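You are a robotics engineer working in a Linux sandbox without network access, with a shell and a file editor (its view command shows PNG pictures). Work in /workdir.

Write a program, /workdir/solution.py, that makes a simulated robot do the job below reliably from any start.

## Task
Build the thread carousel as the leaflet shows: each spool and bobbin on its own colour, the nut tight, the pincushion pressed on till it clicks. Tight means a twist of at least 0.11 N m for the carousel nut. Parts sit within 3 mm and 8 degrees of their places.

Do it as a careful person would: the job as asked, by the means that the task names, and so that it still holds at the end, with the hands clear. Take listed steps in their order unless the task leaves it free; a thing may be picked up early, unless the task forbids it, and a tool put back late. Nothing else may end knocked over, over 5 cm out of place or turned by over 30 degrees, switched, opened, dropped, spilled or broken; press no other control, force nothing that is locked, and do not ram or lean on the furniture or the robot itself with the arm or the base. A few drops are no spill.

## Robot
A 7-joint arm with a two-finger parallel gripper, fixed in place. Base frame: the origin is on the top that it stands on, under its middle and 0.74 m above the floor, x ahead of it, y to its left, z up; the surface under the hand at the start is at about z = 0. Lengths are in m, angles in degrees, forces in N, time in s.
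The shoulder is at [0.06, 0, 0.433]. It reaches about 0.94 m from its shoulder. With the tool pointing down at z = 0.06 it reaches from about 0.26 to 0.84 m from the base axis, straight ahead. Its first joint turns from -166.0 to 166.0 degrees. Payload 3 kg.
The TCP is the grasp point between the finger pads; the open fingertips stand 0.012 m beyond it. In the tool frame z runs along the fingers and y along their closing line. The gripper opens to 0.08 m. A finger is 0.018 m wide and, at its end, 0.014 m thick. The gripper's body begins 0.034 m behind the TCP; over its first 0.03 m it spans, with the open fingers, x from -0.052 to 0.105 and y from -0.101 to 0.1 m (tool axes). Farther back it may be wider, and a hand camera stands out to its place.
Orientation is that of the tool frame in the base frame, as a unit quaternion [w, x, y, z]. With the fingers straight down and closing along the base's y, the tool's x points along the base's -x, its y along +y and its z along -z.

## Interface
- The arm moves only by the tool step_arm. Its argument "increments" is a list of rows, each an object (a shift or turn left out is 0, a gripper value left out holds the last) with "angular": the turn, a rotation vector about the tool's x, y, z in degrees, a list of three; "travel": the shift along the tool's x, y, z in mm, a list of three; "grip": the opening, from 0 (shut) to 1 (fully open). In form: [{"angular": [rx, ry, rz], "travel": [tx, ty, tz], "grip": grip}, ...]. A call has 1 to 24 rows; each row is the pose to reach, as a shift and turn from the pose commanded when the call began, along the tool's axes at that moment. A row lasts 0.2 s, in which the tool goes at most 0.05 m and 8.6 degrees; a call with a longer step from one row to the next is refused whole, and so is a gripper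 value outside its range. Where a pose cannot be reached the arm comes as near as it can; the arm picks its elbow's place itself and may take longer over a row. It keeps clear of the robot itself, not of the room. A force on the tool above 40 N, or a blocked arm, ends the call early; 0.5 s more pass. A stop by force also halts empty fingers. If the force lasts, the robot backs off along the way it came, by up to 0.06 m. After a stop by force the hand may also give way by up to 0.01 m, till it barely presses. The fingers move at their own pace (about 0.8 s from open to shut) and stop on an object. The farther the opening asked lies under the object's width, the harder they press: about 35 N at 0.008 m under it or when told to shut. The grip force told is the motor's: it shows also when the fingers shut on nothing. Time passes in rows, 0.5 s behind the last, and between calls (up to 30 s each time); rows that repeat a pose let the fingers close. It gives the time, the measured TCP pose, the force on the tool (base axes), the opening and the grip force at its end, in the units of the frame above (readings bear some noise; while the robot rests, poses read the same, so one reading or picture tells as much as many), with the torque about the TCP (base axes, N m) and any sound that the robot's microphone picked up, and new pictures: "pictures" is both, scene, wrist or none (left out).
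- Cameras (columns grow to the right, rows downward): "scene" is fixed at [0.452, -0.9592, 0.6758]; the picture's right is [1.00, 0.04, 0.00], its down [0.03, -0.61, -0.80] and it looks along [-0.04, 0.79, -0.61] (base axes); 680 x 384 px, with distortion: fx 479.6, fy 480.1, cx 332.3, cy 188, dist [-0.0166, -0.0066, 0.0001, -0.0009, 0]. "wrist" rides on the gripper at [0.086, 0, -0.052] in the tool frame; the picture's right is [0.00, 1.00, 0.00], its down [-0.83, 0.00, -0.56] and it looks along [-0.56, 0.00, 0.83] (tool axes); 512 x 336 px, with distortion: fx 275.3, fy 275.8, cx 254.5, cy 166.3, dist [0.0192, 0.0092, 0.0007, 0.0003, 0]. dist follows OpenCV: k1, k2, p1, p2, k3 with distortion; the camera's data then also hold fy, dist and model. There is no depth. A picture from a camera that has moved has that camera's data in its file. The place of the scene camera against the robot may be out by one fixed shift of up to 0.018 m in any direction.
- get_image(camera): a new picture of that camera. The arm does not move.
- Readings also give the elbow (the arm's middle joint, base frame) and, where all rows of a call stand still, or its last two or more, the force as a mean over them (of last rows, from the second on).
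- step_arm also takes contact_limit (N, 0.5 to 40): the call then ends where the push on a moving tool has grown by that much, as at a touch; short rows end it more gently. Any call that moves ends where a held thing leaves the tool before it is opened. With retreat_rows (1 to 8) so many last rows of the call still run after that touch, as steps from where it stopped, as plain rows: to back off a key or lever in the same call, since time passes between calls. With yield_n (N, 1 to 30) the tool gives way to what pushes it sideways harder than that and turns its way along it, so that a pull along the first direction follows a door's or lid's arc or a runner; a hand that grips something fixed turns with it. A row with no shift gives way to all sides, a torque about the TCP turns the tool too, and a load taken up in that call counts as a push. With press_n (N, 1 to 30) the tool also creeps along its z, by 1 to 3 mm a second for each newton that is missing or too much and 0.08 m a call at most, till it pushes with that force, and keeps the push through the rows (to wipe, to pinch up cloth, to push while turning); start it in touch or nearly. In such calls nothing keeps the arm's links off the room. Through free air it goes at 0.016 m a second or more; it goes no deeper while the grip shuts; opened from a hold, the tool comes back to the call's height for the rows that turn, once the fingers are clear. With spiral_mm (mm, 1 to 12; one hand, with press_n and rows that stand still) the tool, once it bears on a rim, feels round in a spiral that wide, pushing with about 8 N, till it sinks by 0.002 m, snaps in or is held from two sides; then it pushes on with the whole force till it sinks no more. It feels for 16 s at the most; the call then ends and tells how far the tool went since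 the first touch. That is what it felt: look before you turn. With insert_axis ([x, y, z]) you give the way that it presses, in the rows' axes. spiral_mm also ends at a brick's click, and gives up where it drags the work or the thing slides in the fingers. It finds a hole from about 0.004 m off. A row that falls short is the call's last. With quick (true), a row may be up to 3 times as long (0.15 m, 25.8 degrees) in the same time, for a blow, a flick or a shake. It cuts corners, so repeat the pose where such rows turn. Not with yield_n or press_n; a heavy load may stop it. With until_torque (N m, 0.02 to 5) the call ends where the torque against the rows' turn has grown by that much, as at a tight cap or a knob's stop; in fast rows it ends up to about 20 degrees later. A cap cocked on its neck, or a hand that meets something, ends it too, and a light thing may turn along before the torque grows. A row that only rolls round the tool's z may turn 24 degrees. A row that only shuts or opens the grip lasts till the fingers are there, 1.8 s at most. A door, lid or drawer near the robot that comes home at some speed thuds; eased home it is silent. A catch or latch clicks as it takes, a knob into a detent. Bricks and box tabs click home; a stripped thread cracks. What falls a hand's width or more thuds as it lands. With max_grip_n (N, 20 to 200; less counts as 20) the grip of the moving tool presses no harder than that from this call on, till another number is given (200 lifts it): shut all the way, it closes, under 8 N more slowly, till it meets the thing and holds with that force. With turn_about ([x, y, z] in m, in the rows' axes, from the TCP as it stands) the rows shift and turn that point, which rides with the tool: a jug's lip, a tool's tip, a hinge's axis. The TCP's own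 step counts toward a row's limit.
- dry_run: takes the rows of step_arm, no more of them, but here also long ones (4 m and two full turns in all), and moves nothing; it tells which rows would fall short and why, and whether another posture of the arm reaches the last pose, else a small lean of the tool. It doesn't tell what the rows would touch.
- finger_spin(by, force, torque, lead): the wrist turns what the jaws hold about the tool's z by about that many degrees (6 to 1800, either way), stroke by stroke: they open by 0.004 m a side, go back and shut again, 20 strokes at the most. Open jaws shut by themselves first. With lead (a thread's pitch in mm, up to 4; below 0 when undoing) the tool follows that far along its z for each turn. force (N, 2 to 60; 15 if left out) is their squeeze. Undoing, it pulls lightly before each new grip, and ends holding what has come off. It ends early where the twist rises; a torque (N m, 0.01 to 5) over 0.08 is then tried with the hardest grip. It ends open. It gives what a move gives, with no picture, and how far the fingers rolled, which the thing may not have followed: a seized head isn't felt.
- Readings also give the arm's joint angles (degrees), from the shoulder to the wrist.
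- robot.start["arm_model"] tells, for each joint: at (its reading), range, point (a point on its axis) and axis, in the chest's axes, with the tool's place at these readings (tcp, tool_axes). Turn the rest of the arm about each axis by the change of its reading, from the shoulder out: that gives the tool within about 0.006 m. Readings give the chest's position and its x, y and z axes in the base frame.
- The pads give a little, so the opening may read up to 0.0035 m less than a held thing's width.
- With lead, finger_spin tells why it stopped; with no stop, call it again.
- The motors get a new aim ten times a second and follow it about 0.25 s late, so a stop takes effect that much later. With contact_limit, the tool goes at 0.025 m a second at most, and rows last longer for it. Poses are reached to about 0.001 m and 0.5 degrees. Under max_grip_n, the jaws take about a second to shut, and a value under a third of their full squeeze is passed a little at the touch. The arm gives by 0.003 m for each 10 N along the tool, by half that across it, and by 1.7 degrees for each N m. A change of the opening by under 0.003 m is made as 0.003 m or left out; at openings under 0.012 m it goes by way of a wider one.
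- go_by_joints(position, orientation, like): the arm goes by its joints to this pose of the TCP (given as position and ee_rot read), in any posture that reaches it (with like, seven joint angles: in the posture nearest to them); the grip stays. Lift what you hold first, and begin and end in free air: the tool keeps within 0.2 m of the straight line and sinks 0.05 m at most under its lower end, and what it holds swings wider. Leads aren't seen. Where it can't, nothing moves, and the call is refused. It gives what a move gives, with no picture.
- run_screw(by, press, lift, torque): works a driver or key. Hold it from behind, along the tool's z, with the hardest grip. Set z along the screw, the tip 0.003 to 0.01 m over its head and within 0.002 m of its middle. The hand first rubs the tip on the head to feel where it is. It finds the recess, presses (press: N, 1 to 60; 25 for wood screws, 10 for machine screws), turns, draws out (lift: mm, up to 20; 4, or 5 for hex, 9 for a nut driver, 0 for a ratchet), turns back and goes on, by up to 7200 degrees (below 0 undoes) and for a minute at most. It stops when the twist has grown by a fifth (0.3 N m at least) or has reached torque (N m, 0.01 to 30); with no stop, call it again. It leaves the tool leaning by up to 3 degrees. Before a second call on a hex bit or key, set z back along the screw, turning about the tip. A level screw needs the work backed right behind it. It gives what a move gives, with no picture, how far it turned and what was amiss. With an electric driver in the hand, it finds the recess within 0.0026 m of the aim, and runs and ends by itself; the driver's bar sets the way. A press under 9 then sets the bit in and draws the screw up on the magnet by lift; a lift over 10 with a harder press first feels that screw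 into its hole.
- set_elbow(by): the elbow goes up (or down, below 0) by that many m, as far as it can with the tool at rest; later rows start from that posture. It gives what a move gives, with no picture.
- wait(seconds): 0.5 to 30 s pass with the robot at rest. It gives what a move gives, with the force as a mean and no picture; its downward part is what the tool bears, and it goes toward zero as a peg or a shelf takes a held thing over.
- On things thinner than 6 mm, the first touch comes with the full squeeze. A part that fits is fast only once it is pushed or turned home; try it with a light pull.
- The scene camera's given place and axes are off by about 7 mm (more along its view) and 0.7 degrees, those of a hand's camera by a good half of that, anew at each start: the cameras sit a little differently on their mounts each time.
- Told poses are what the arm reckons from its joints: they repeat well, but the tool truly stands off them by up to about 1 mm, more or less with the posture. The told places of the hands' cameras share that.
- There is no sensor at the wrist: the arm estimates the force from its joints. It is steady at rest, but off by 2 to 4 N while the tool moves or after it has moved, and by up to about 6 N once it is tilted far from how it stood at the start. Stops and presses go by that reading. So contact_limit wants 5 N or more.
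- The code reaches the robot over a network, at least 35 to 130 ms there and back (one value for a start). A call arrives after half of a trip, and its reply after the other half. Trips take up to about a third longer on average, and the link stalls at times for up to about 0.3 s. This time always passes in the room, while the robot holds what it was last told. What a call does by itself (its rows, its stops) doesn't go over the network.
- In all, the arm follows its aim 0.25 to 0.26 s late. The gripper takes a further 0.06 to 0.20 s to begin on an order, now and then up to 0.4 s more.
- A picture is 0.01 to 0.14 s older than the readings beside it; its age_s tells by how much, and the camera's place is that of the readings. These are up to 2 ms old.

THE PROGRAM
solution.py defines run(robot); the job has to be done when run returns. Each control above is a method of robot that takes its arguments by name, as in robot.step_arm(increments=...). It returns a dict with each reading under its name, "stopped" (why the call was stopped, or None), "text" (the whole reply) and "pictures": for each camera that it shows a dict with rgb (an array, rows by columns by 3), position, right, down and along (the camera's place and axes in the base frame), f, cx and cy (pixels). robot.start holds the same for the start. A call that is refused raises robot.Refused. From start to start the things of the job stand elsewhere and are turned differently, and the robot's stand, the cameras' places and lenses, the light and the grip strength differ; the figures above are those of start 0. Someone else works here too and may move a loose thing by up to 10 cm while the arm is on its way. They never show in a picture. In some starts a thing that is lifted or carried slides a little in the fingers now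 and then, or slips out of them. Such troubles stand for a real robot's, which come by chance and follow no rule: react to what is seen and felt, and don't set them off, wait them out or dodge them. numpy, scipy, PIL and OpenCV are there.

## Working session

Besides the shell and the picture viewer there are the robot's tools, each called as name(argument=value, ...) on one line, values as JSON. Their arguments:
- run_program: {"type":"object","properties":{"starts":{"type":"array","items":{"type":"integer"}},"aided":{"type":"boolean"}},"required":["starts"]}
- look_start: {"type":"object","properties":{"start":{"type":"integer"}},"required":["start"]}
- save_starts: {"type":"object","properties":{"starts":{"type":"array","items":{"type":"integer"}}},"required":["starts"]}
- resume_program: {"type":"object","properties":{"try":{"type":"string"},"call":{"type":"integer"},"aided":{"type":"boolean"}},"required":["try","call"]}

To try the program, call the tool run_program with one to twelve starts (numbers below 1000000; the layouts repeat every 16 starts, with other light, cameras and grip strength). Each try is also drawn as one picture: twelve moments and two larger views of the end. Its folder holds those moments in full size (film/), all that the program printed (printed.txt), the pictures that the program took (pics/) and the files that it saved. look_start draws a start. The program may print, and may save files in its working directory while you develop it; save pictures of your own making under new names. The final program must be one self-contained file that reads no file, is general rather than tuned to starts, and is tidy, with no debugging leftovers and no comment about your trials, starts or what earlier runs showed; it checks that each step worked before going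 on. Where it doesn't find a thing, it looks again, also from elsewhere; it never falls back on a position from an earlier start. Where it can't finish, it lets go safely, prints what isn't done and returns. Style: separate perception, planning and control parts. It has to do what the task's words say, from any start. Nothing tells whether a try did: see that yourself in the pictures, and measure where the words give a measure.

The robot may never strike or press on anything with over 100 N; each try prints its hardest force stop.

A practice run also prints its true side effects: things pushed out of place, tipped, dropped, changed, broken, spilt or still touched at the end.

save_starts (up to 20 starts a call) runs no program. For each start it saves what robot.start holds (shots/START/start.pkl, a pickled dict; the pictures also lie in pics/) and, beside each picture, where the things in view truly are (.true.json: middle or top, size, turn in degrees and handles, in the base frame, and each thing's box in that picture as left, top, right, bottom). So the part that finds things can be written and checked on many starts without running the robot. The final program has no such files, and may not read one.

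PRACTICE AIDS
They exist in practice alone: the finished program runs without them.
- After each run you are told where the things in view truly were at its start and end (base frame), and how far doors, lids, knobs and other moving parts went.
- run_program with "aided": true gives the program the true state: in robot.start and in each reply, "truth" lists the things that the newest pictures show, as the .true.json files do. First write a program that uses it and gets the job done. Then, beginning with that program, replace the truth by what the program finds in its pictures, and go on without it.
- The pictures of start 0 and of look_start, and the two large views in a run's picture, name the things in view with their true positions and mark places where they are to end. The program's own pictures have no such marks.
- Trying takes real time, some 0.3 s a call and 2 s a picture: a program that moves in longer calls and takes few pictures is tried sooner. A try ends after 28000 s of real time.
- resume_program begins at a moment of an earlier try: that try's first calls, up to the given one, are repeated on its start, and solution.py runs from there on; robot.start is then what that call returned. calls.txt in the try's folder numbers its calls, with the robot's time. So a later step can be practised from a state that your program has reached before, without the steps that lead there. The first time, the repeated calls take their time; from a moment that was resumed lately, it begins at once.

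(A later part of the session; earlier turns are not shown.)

```bash
cd /workdir; ls -R runs/002_start0; cut -c1-700 runs/002_start0/printed.txt | head -60; cat runs/002_start0/calls.txt | cut -c1-200
```

```text
runs/002_start0:
calls.txt
film
film.png
pics
printed.txt
solution.py

runs/002_start0/film:
00_0s.png
01_0s.png
02_6s.png
03_6s.png
04_12s.png
05_12s.png
06_19s.png
07_19s.png
08_21s.png
09_21s.png
10_22s.png
11_22s.png

runs/002_start0/pics:
000_scene.json
000_scene.png
000_wrist.json
000_wrist.png
001_wrist.json
001_wrist.png
004_wrist.json
004_wrist.png
007_wrist.json
007_wrist.png
008_wrist.json
008_wrist.png
009_wrist.json
009_wrist.png
010_wrist.json
010_wrist.png
012_wrist.json
012_wrist.png
013_wrist.json
013_wrist.png
016_wrist.json
016_wrist.png
017_scene.json
017_scene.png
017_wrist.json
017_wrist.png
/workdir/runs/002_start0 ['.link', 'solution.py', 'printed.txt', 'pics'] True 2 3.13.15 (main, Aug  5 2026, 12:25:43) [GCC 15.3.0]
['Refused', 'start']
[{'name': 'carousel foot', 'centre': [0.472, -0.191, 0.085], 'size': [0.124, 0.124, 0.154], 'yaw': -45.0, 'tilt': 0, 'foot_top_z': [0.008, 0.162]}, {'name': 'bearing ring', 'centre': [0.457, -0.341, 0.012], 'size': [0.03, 0.03, 0.008], 'yaw': 150.0, 'tilt': 0, 'foot_top_z': [0.008, 0.016]}, {'name': 'bearing ring', 'centre': [0.5, -0.407, 0.011], 'size': [0.03, 0.03, 0.008], 'yaw': -33.0, 'tilt': 29, 'foot_top_z': [-0.002, 0.023]}, {'name': 'large tier', 'centre': [0.639, -0.265, 0.039], 'size': [0.152, 0.152, 0.062], 'yaw': -45.0, 'tilt': 0, 'foot_top_z': [0.008, 0.07]}, {'name': 'cotton spool', 'centre': [0.228, -0.122, 0.029], 'size': [0.029, 0.029, 0.042], 'yaw': 33.0, 'tilt': 0, 'foot_t
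err [ 0.1 -0.1  0.5] None [38.7, -4.1, -53.7, 140.1, 7.3, 36.1, -55.7] 0.66
t: 1.7
position: [0.5454, -0.1164, 0.3289]
ee_rot: [0.083, -0.299, 0.95, 0.026]
ft_force: [-1.7, -1.1, 0.3]
moment: [0.15, -0.12, 0.02]
opening: 0.08
grip_force: 0.2
joint angles: [38.7, -4.1, -53.7, 140.1, 7.3, 36.1, -55.7]
elbow: [0.122, -0.0361, 0.7519]
joints allow a turn about the tool's z of: [170.0, -200.0]
chest position: [0.0, -0.0001, 0.433]
chest axes: [[1.0, 0.0001, 0.0], [-0.0001, 1.0, 0.0], [0.0, 0.0, 1.0]]
dict_keys(['stopped', 'text', 't', 'position', 'ee_rot', 'ft_force', 'moment', 'opening', 'grip_force', 'joint angles', 'elbow', "joints allow a turn about the tool's z of", 'chest position', 'chest axes', 'truth', 'pictures'])
{'stopped': None, 'text': 'would fall short: row 1 (row 1: the arm is stretched; short by 0.194 m and 0.0 degrees; no clear posture reaches the last pose from here)', 'would fall short': 'row 1 (row 1: the arm is stretched; short by 0.194 m and 0.0 degrees; no clear posture reaches the last pose from here)', 'truth': [{'name': 'carousel foot', 'centre': [0.472, -0.191, 0.085], 'size': [0.124, 0.124, 0.154], 'yaw': -45.0, 'tilt': 0, 'foot_top_z': [0.008, 0.162]}, {'name': 'bearing ring', 'centre': [0.457, -0.341, 0.012], 'size': [0.03, 0.03, 0.008], 'yaw': 150.0, 'tilt': 0, 'foot_top_z': [0.008, 0.016]}, {'name': 'bearing ring', 'centre': [0.5, -0.407, 0.011], 'size': [0.03, 0.03, 0.008], 'ya
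err [-0.2  0.1 -0.5] None [22.5, -10.9, -49.8, 148.6, -12.7, 39.0, -16.9] 0.36
err [ 0.2 -1.1  0.2] None [26.3, 3.4, -51.1, 147.7, 4.6, 30.4, -28.8] 0.52
err [ 0.   0.8 -0.2] None [16.6, 21.3, -50.3, 129.9, 26.6, 39.2, -22.5] 0.34
err [-1.2 -0.3  0.1] None [12.3, 43.8, -37.1, 110.3, 40.0, 40.0, -9.2] 0.74
err [ 0.   0.4 -0.4] None [1.9, 56.0, -35.0, 84.5, 37.3, 51.4, -4.9] 0.52
[{'name': 'carousel foot', 'centre': [0.472, -0.191, 0.085], 'size': [0.124, 0.124, 0.154], 'yaw': -45.0, 'tilt': 0, 'foot_top_z': [0.008, 0.162]}, {'name': 'bearing ring', 'centre': [0.457, -0.341, 0.012], 'size': [0.03, 0.03, 0.008], 'yaw': 150.0, 'tilt': 0, 'foot_top_z': [0.008, 0.016]}, {'name': 'bearing ring', 'centre': [0.5, -0.407, 0.011], 'size': [0.03, 0.03, 0.008], 'yaw': -33.0, 'tilt': 29, 'foot_top_z': [-0.002, 0.023]}, {'name': 'large tier', 'centre': [0.639, -0.265, 0.039], 'size': [0.152, 0.152, 0.062], 'yaw': -45.0, 'tilt': 0, 'foot_top_z': [0.008, 0.07]}, {'name': 'cotton spool', 'centre': [0.228, -0.122, 0.029], 'size': [0.029, 0.029, 0.042], 'yaw': 33.0, 'tilt': 0, 'foot_t
err [-0.2 -0.2  0.9] None [-15.0, 71.7, -31.4, 61.0, 36.7, 55.9, -8.5] 0.55
err [0.3 0.3 0.1] None [-7.8, 47.3, -30.5, 116.5, 49.8, 29.3, -35.4] 0.65
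err [1.  0.5 1.2] None [-4.6, 35.8, -25.1, 138.0, 57.9, 16.9, -42.0] 0.62
err [ 0.3 -0.   0.4] None [-7.1, 17.5, -6.0, 162.3, 83.3, 2.1, -76.0] 0.67
err [-1.   0.9 -0.1] None [120.8, 66.1, -101.3, 169.0, 73.9, 68.5, -47.5] 0.85
err [ 0.5  0.4 -0.5] None [100.6, 65.0, -69.6, 152.2, 95.5, 58.9, -48.8] 0.74
err [-0.7  0.5  0.2] None [120.8, 64.6, -101.9, 169.2, 73.8, 67.4, -47.8] 0.86
1 1.7 s step_arm
2 1.7 s dry_run
3 3.5 s step_arm
4 4.4 s step_arm
5 5.8 s step_arm
6 7.4 s step_arm
7 8.5 s step_arm
8 9.9 s step_arm
9 11.7 s step_arm
10 13.1 s step_arm
11 14.8 s step_arm
12 18.7 s step_arm
13 20.1 s step_arm
14 21.5 s step_arm
```

View /workdir/runs/002_start0/film.png

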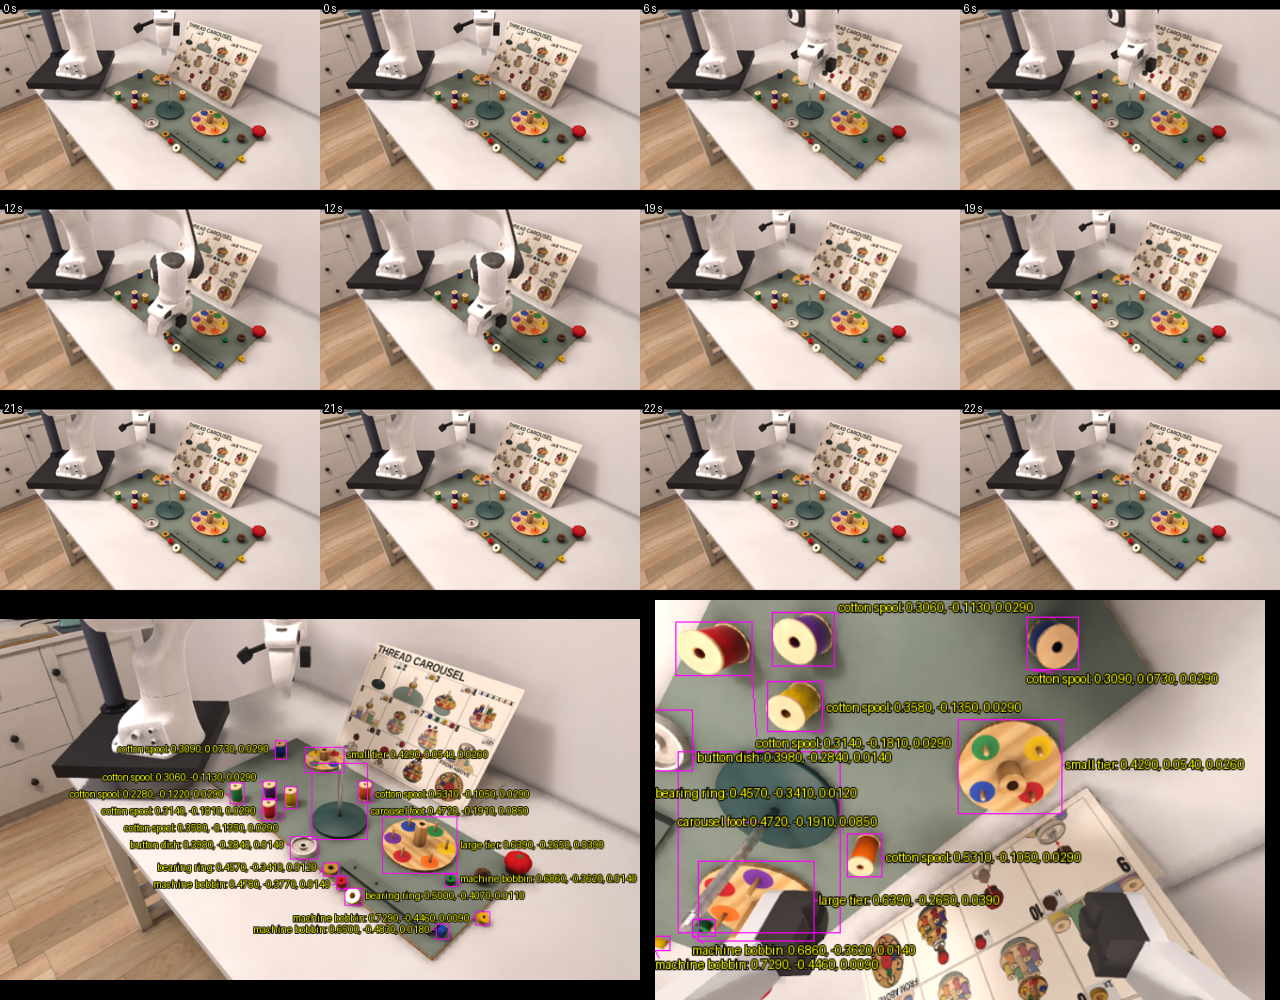

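```bash
cd /workdir; cat > mont.py <<'EOF'
import cv2,numpy as np,sys
def mont(ims,cols,out):
    h=max(i.shape[0] for i in ims);w=max(i.shape[1] for i in ims)
    ims=[cv2.copyMakeBorder(i,0,h-i.shape[0],0,w-i.shape[1],0) for i in ims]
    while len(ims)%cols: ims.append(np.zeros((h,w,3),np.uint8))
    cv2.imwrite(out,np.vstack([np.hstack(ims[k:k+cols]) for k in range(0,len(ims),cols)]))
if __name__=='__main__':
    out,cols,sc=sys.argv[1],int(sys.argv[2]),float(sys.argv[3])
    ims=[]
    for f in sys.argv[4:]:
        im=cv2.resize(cv2.imread(f),None,fx=sc,fy=sc,interpolation=cv2.INTER_CUBIC if sc>1 else cv2.INTER_AREA)
        cv2.putText(im,f.split('/')[-1][:-4],(3,14),0,.5,(255,0,255),1); ims.append(im)
    mont(ims,cols,out)
EOF
P=runs/002_start0/pics; python3 mont.py v/a.png 3 1 $P/004_wrist.png $P/007_wrist.png $P/008_wrist.png $P/009_wrist.png $P/010_wrist.png $P/012_wrist.png $P/013_wrist.png $P/016_wrist.png $P/017_wrist.png; python3 -c "
import cv2
im=cv2.imread('$P/001_wrist.png'); cv2.imwrite('v/b.png',cv2.resize(im[::-1,::-1],None,fx=2.5,fy=2.5,interpolation=cv2.INTER_CUBIC))"
```

```text
(no output)
```

View /workdir/v/a.png

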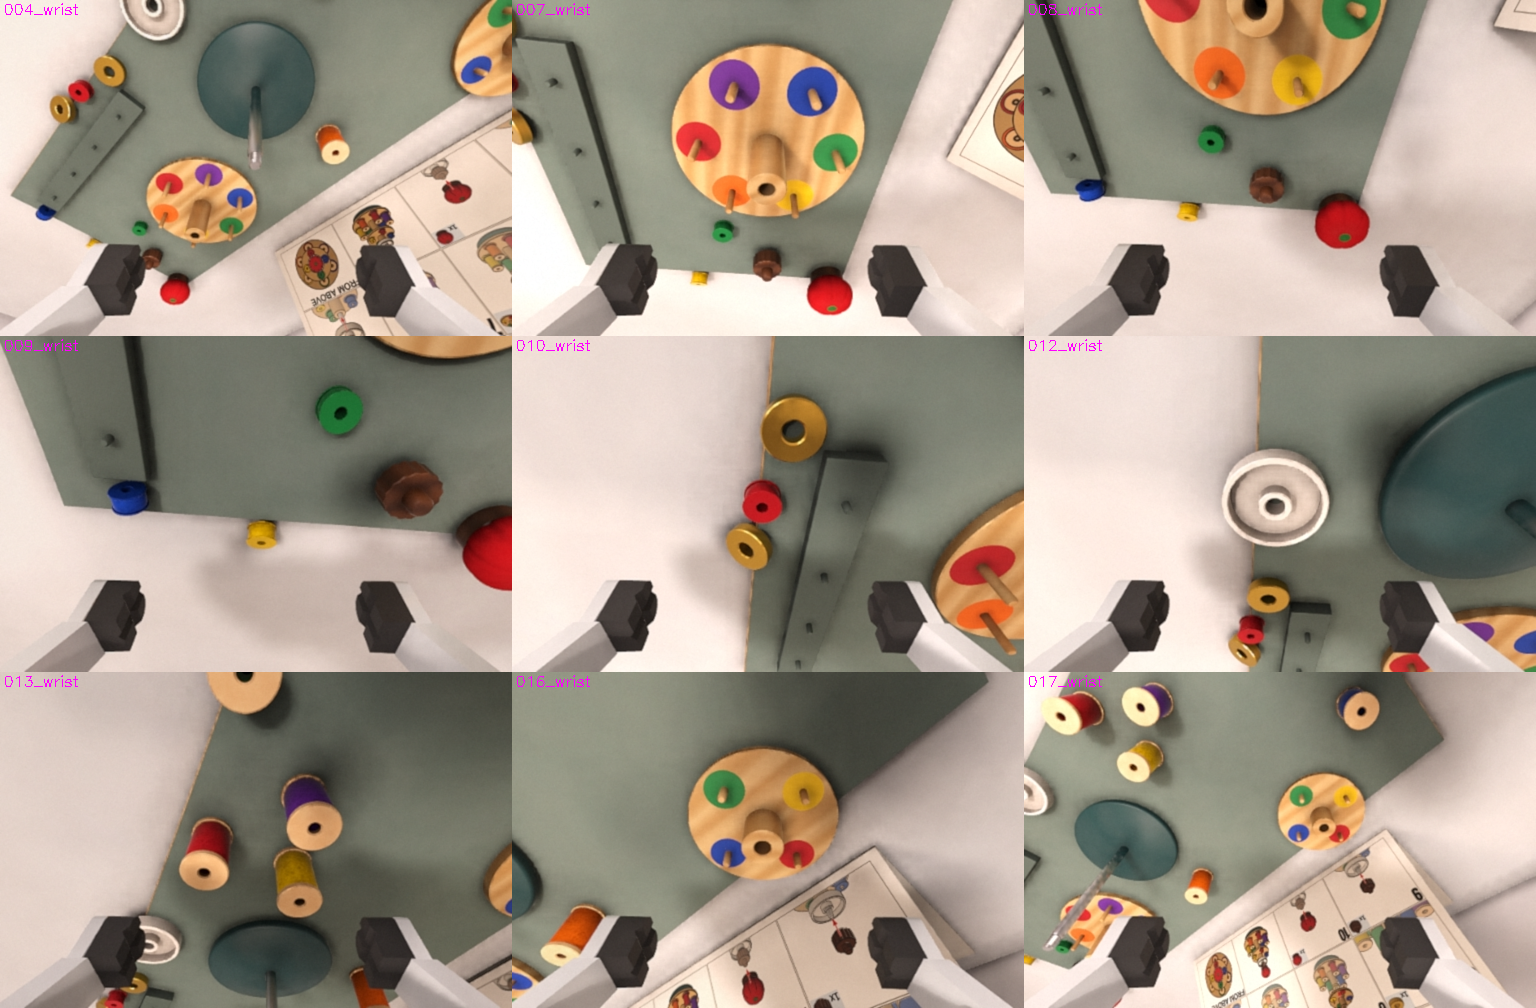

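View /workdir/v/b.png

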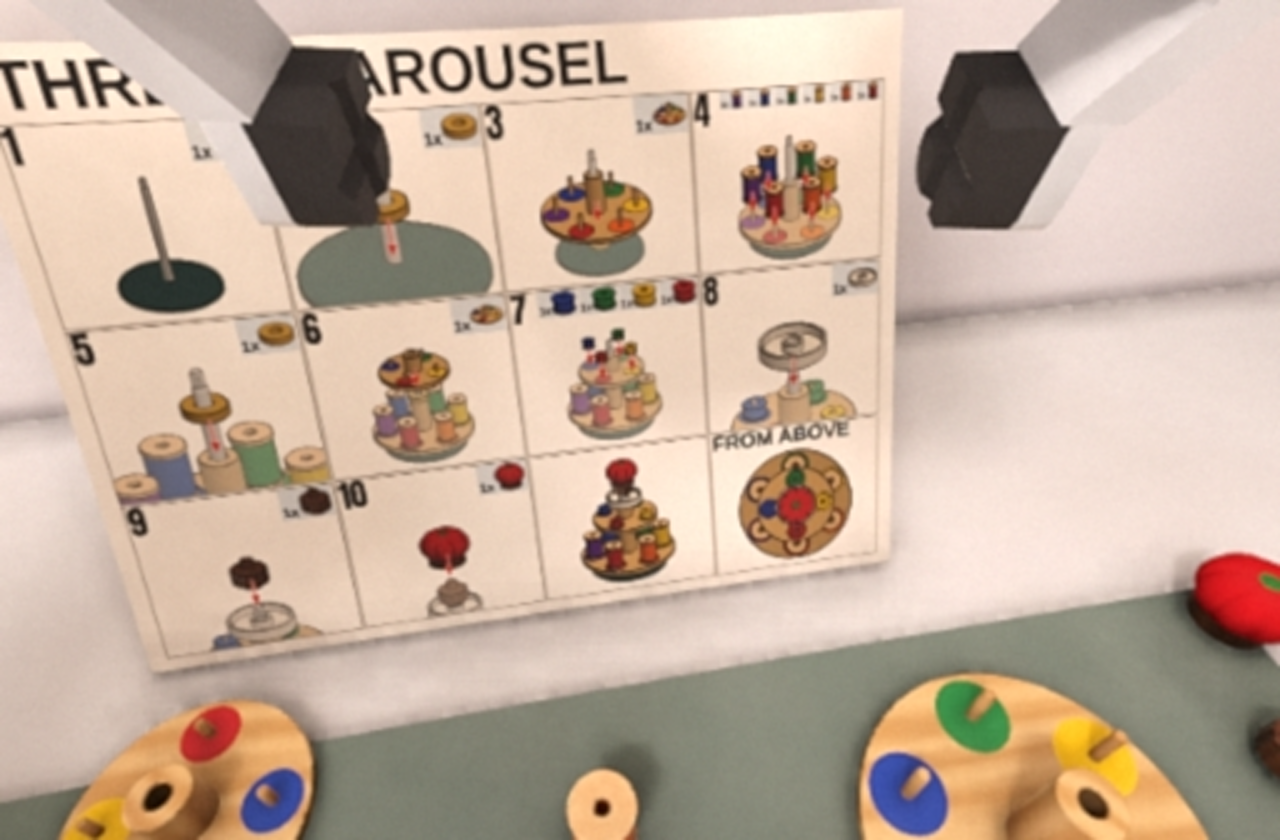

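```bash
mkdir -p /workdir/src /workdir/dev; cd /workdir
cat > dev/base.py <<'EOF'
import numpy as np, os, sys, time, pickle
from scipy.spatial.transform import Rotation as Rot
def Rq(q): return Rot.from_quat([q[1],q[2],q[3],q[0]]).as_matrix()
def qR(R):
    q=Rot.from_matrix(R).as_quat(); return [float(q[3]),float(q[0]),float(q[1]),float(q[2])]
def toolR(yaw,pitch=0):
    return Rot.from_euler('z',yaw,degrees=True).as_matrix()@np.diag([-1.,1,-1])@Rot.from_euler('y',pitch,degrees=True).as_matrix()
class A:
    def __init__(s,r): s.r=r; s.l=r.start
    def move(s,p,R,grip=None,step=.04,hold=1,**kw):
        p=np.array(p,float)
        p0=np.array(s.l['position']);R0=Rq(s.l['ee_rot'])
        d=R0.T@(np.array(p)-p0); w=Rot.from_matrix(R0.T@R).as_rotvec(degrees=True)
        n=int(max(1,np.ceil(np.linalg.norm(d)/step),np.ceil(np.linalg.norm(w)/8)))
        n=min(n,24)
        rows=[dict(travel=list(d*1000*k/n),angular=list(w*k/n)) for k in list(range(1,n+1))+[n]*hold][:24]
        if grip is not None: rows[0]['grip']=grip
        s.l=s.r.step_arm(increments=rows,**kw)
        print('t',s.l['t'],'p',s.l['position'],'err',np.round((np.array(s.l['position'])-p)*1000,1),s.l['stopped'],s.l['joint angles'],'F',s.l['ft_force'],s.l['opening'],s.l['grip_force'],{k:v for k,v in s.l.items() if k not in KNOWN})
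        return s.l
    def look(s,tgt,yaw,pitch,dist):
        R=toolR(yaw,pitch)
        p=np.array(tgt)-R@(np.array([.086,0,-.052])+dist*np.array([-.563,0,.826]))
        s.move(p,R,pictures='wrist')
    def up(s,z):
        p=np.array(s.l['position']);p[2]=z;s.move(p,Rq(s.l['ee_rot']))
    def grip(s,g,**kw):
        s.l=s.r.step_arm(increments=[dict(grip=g)]*2,**kw)
        print('grip',s.l['opening'],s.l['grip_force'],s.l['ft_force'],s.l['stopped'],{k:v for k,v in s.l.items() if k not in KNOWN})
KNOWN=['stopped', 'text', 't', 'position', 'ee_rot', 'ft_force', 'moment', 'opening', 'grip_force', 'joint angles', 'elbow', "joints allow a turn about the tool's z of", 'chest position', 'chest axes', 'truth', 'pictures']
EOF
cat > solution.py <<'EOF'
import sys; sys.path.insert(0,'/workdir/dev')
from base import *
def run(robot):
    a=A(robot)
    T=[.639,-.265,.016]
    a.move([.55,-.25,.3],toolR(-30))
    for yaw,pit,d in [(-30,0,.25),(-30,30,.24),(30,0,.27),(30,25,.25),(-80,0,.26),(-80,-20,.27),(-130,0,.27),(-130,25,.25),(-90,20,.2)]:
        a.look(T,yaw,pit,d)
    a.up(.25)
    a.move([.55,-.35,.28],toolR(0))
    # post
    a.look([.472,-.191,.17],60,0,.15)
    a.look([.472,-.191,.165],60,-25,.135)
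    a.look([.472,-.191,.17],100,-25,.135)
    a.up(.28)
    a.move([.45,-.4,.28],toolR(70,-20))
    a.look([.472,-.191,.08],70,-40,.3)
    a.up(.25)
    # nut, cushion
    a.move([.7,-.45,.25],toolR(45))
    N=[.748,-.345,.02]
    a.look(N,45,0,.17)
    a.look(N,45,-30,.17)
    a.look([.78,-.32,.03],70,-35,.19)
    a.look([.78,-.32,.03],10,0,.19)
    a.up(.25)
    # show hand to the scene camera
    for yaw,pit in [(0,0),(90,0),(0,45),(-90,0)]:
        a.move([.45,-.62,.33],toolR(yaw,pit),pictures='scene',grip=1)
    a.move([.45,-.62,.33],toolR(-90,-35),pictures='both',grip=.3)
    a.move([.45,-.62,.33],toolR(-90,55),pictures='both',grip=0,hold=5)
EOF
```

```text
(no output)
```

run_program(starts=[0])

```text
start 0: the program ran to its end; ended at 64 s after 31 calls; force stops 0; side effects: none; picture: runs/003_start0/film.png
truly, at the start (base frame, m): carousel foot middle [0.472, -0.191, 0.085], turned -45.0 degrees; bearing ring middle [0.457, -0.341, 0.012], turned 150.0 degrees; bearing ring middle [0.5, -0.407, 0.011], turned -33.0 degrees; large tier middle [0.639, -0.265, 0.039], turned -45.0 degrees; cotton spool middle [0.228, -0.122, 0.029], turned 33.0 degrees; cotton spool middle [0.314, -0.181, 0.029], turned -49.0 degrees; cotton spool middle [0.306, -0.113, 0.029], turned -10.0 degrees; cotton spool middle [0.358, -0.135, 0.029], turned 167.0 degrees; cotton spool middle [0.309, 0.073, 0.029], turned 114.0 degrees; cotton spool middle [0.531, -0.105, 0.029], turned -69.0 degrees; small tier middle [0.429, 0.054, 0.026], turned 134.0 degrees; machine bobbin middle [0.65, -0.483, 0.018], turned 47.0 degrees; machine bobbin middle [0.478, -0.377, 0.014], turned 94.0 degrees; machine bobbin middle [0.686, -0.362, 0.014], turned -142.0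 degrees; machine bobbin middle [0.729, -0.446, 0.009], turned -7.0 degrees; button dish middle [0.398, -0.284, 0.014], turned -44.0 degrees
truly, at the end (base frame, m): bearing ring middle [0.457, -0.341, 0.012], turned 150.0 degrees; bearing ring middle [0.5, -0.407, 0.011], turned -33.0 degrees; large tier middle [0.639, -0.265, 0.039], turned -45.0 degrees; machine bobbin middle [0.65, -0.483, 0.018], turned 47.0 degrees; machine bobbin middle [0.478, -0.377, 0.014], turned 94.0 degrees; machine bobbin middle [0.686, -0.362, 0.014], turned -142.0 degrees; machine bobbin middle [0.729, -0.446, 0.009], turned -7.0 degrees; carousel nut middle [0.747, -0.356, 0.023], turned -73.0 degrees; round pincushion middle [0.82, -0.326, 0.028], turned 141.0 degrees
, -39.1, 114.8, 35.4, 63.5, -142.9] F [-1.2, -1.6, -0.8] 0.08 0.1 {}
t 34.6 p [0.408, -0.3686, 0.176] err [ 0.8  0.3 -0.7] None [-27.0, 35.9, -31.6, 114.7, 50.9, 74.4, -160.7] F [-1.2, -2.6, 0.3] 0.08 0.0 {}
t 35.8 p [0.4082, -0.3678, 0.2505] err [0.2 0.8 0.5] None [-25.2, 26.2, -34.2, 116.6, 45.1, 78.0, -154.8] F [-0.4, -3.4, 0.1] 0.08 0.1 {}
t 38.2 p [0.7003, -0.4503, 0.2494] err [ 0.3 -0.3 -0.6] None [-15.5, 63.5, -38.1, 54.9, 35.3, 71.4, -92.7] F [-0.1, -1.4, -0.8] 0.08 0.0 {}
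t 40.0 p [0.7414, -0.3514, 0.1087] err [0.3 0.5 0.3] None [-7.7, 72.7, -34.2, 58.9, 39.2, 58.3, -87.2] F [-0.8, -0.9, -0.2] 0.08 0.0 {}
t 41.5 p [0.7114, -0.3827, 0.092] err [ 0.6 -0.5  0.3] None [-24.9, 67.1, -16.5, 66.8, 58.2, 55.3, -114.1] F [-2.4, -1.3, -0.2] 0.08 0.1 {}
t 43.1 p [0.7371, -0.3874, 0.0992] err [-16.4   5.3  -4.7] None [-32.5, 85.5, -14.7, 29.9, 49.7, 75.6, -112.2] F [-1.2, -1.4, 0.2] 0.08 0.0 {'out of reach, approached as far as the arm can': 'row 3 (row 3: the arm is stretched; short by 0.006 m and 3.0 degrees)'}
t 45.5 p [0.759, -0.3239, 0.1351] err [-0.3 -0.3  0.2] None [-4.6, 70.8, -35.6, 59.1, 39.0, 60.5, -49.6] F [-0.6, -0.5, -1.0] 0.08 0.1 {}
t 46.9 p [0.759, -0.3252, 0.2502] err [ 0.  -1.3  0.2] None [-2.1, 60.6, -39.9, 62.0, 36.8, 68.8, -49.5] F [-0.2, -0.5, -0.2] 0.08 0.1 {}
t 49.9 p [0.4509, -0.6205, 0.3297] err [ 0.9 -0.5 -0.3] None [-26.7, 49.4, -47.2, 74.0, 36.1, 71.9, -74.9] F [0.1, -0.7, -0.9] 0.08 0.0 {}
t 53.1 p [0.4501, -0.6202, 0.3298] err [ 0.1 -0.2 -0.2] None [-33.9, 43.9, -34.1, 75.8, 24.5, 67.6, -160.2] F [-1.1, -1.7, 0.1] 0.08 0.1 {}
t 56.3 p [0.4491, -0.6199, 0.3296] err [-0.9  0.1 -0.4] None [-36.6, 75.4, -52.7, 24.7, 14.2, 106.0, -75.1] F [1.3, -2.7, -1.3] 0.08 0.1 {'out of reach, approached as far as the arm can': 'row 12 (row 12: the arm is stretched; short by 0.001 m and 7.0 degrees)'}
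t 57.2 p [0.4496, -0.6188, 0.3294] err [-0.4  1.2 -0.6] None [-36.3, 75.1, -52.6, 25.4, 14.6, 105.9, -73.6] F [2.0, -3.2, -1.2] 0.08 0.1 {'out of reach, approached as far as the arm can': 'row 1 (row 1: the arm is stretched; short by 0.001 m and 6.0 degrees)'}
t 61.2 p [0.4488, -0.6198, 0.3305] err [-1.2  0.2  0.5] None [-1.1, 52.8, -62.9, 102.4, 46.6, 26.4, 11.1] F [1.1, -0.2, 0.2] 0.0237 0.2 {}
t 63.9 p [0.4499, -0.62, 0.3303] err [-0.1  0.   0.3] None [-49.5, 68.7, -41.9, 28.2, 46.0, 107.8, 23.1] F [-0.8, -0.9, 1.4] 0.0 27.0 {'out of reach, approached as far as the arm can': 'row 8 (row 8: the arm is stretched; short by 0.0 m and 5.0 degrees)'}
```

```bash
cd /workdir; P=runs/003_start0/pics; ls $P/*.png | tr '\n' ' '; python3 mont.py v/a.png 3 1 $(ls $P/*wrist.png | sed -n '11,19p'); python3 - <<'EOF'
import cv2,glob
from mont import mont
fs=sorted(glob.glob('runs/003_start0/pics/*scene.png'))[1:]
mont([cv2.imread(f) for f in fs],2,'v/b.png')
EOF
```

```text
runs/003_start0/pics/000_scene.png runs/003_start0/pics/000_wrist.png runs/003_start0/pics/002_wrist.png runs/003_start0/pics/003_wrist.png runs/003_start0/pics/004_wrist.png runs/003_start0/pics/006_wrist.png runs/003_start0/pics/007_wrist.png runs/003_start0/pics/009_wrist.png runs/003_start0/pics/010_wrist.png runs/003_start0/pics/011_wrist.png runs/003_start0/pics/013_wrist.png runs/003_start0/pics/017_wrist.png runs/003_start0/pics/018_wrist.png runs/003_start0/pics/019_wrist.png runs/003_start0/pics/023_wrist.png runs/003_start0/pics/027_wrist.png runs/003_start0/pics/028_wrist.png runs/003_start0/pics/030_wrist.png runs/003_start0/pics/031_wrist.png runs/003_start0/pics/034_scene.png runs/003_start0/pics/035_scene.png runs/003_start0/pics/036_scene.png runs/003_start0/pics/037_scene.png runs/003_start0/pics/038_scene.png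 runs/003_start0/pics/038_wrist.png runs/003_start0/pics/039_scene.png runs/003_start0/pics/039_wrist.png 
```

View /workdir/v/a.png

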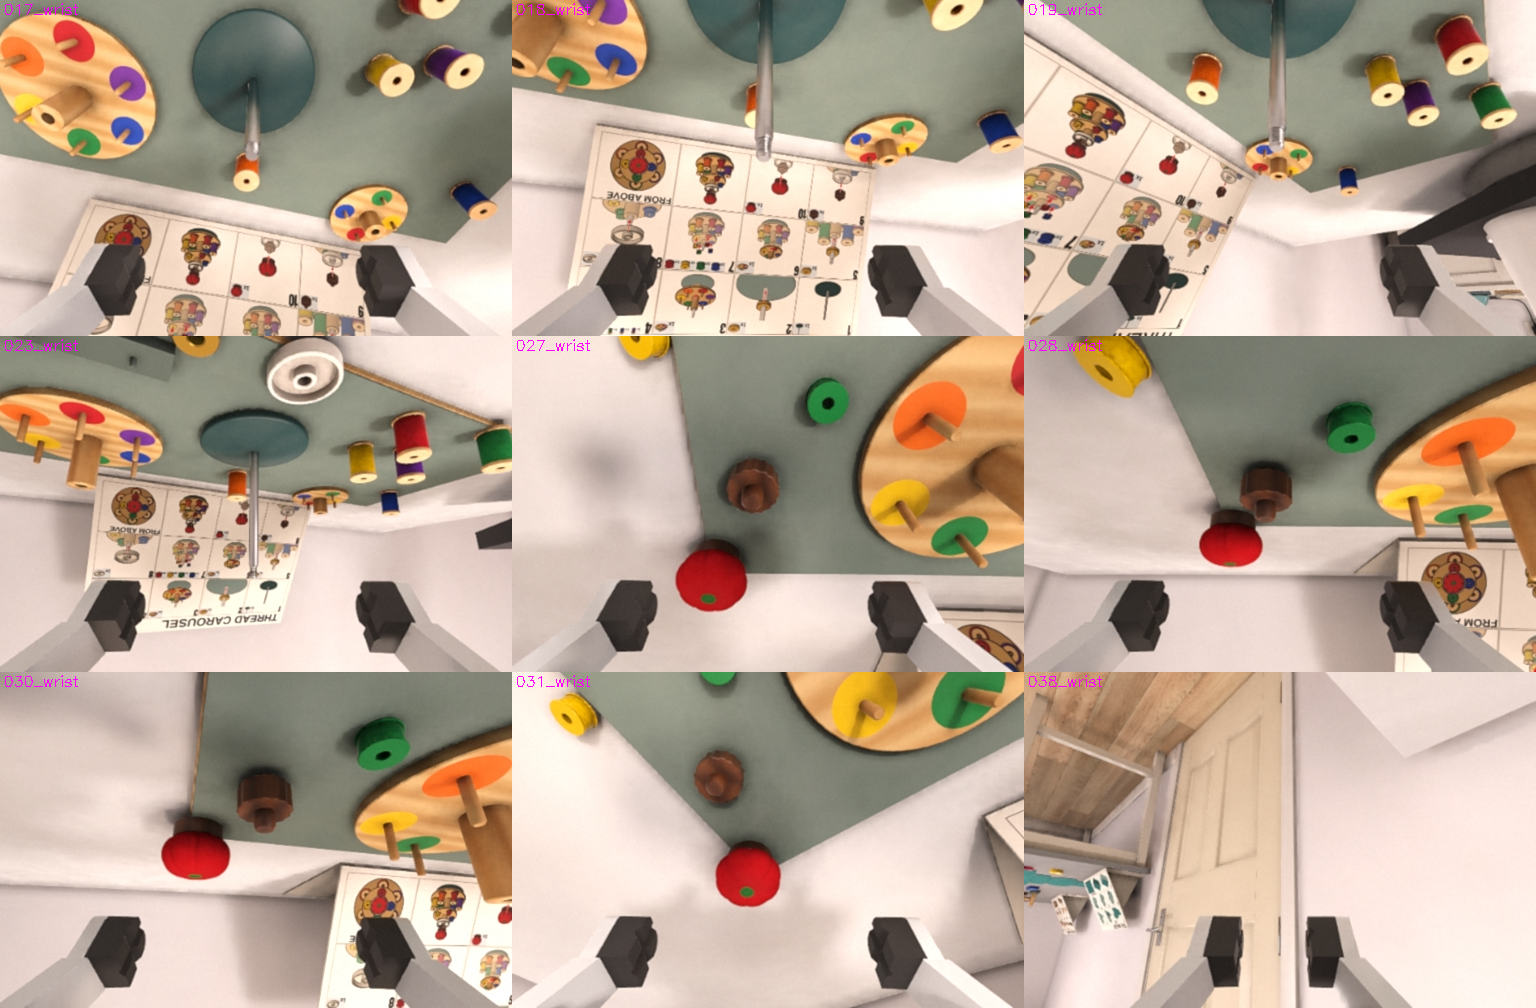

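View /workdir/v/b.png

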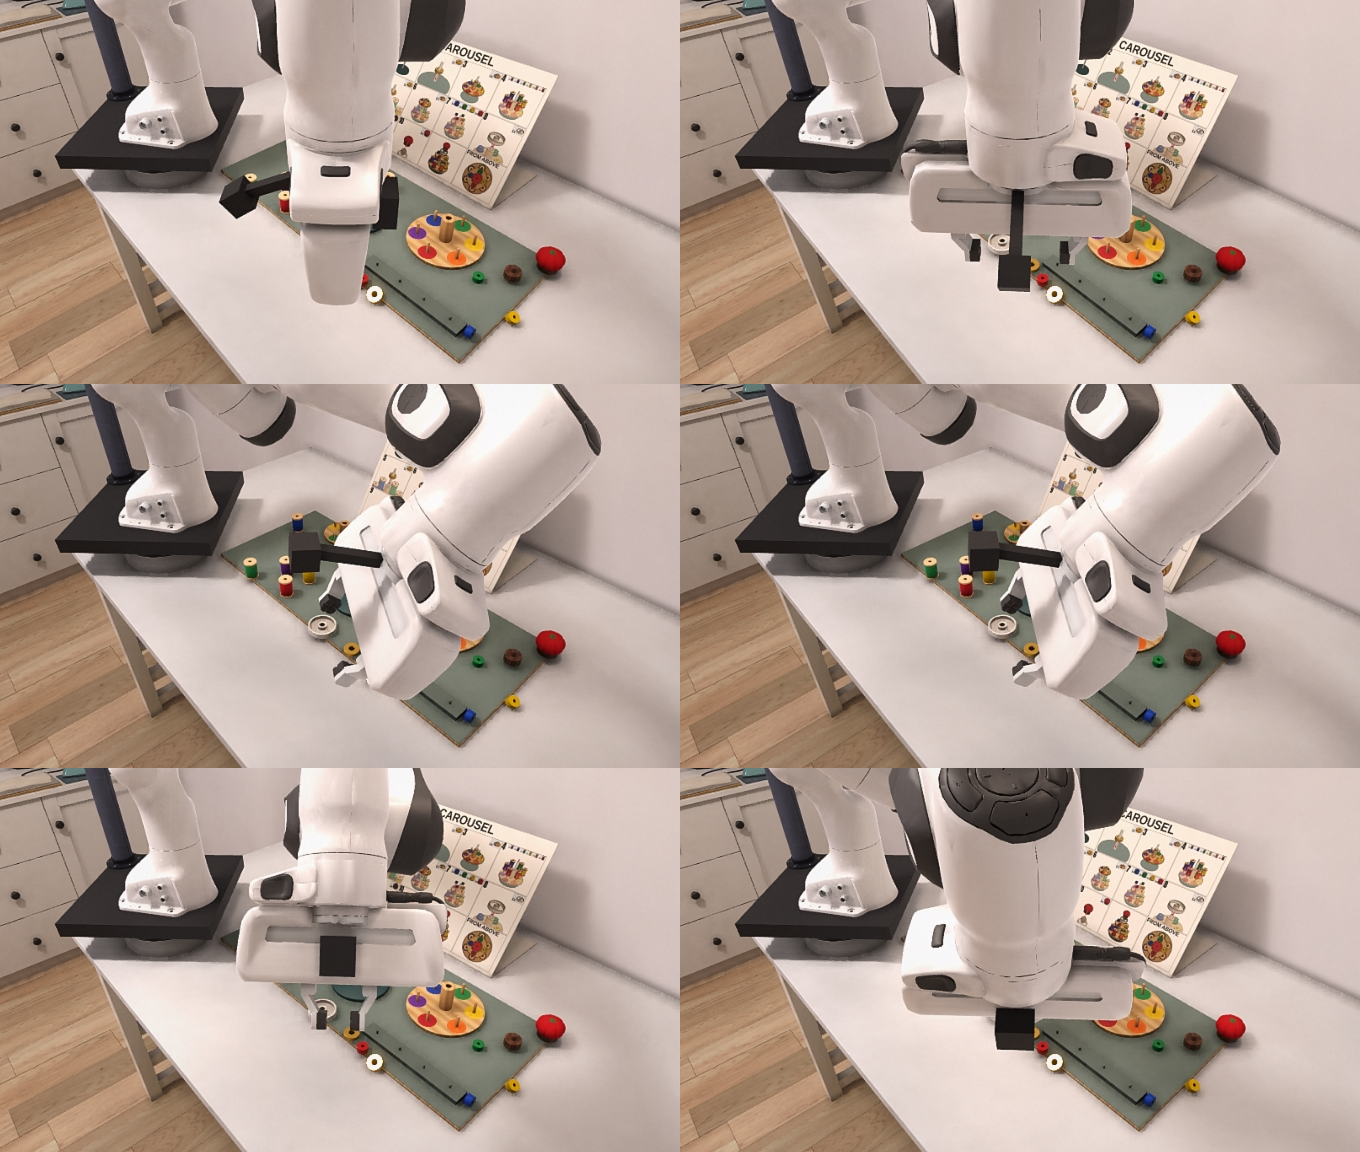

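```bash
cd /workdir; python3 - <<'EOF'
import cv2,glob
from mont import mont
def c(run,n,x,y,r=50):
    im=cv2.imread(f'runs/{run}_start0/pics/{n:03d}_wrist.png')
    im=cv2.copyMakeBorder(im,r,r,r,r,0)
    return cv2.resize(im[y:y+2*r,x:x+2*r][::-1,::-1],(360,360),interpolation=cv2.INTER_CUBIC)
mont([c('003',18,252,140,30),c('003',19,253,135,30),c('003',30,265,130,40),c('003',30,195,175,45),
c('003',28,65,30,45),c('003',30,382,70,35),c('003',23,305,35,45),c('003',23,412,100,35),
c('002',10,281,93,40),c('002',12,250,160,60),c('003',30,465,110,50),c('003',23,255,105,60)],4,'v/a.png')
EOF
```

```text
(no output)
```

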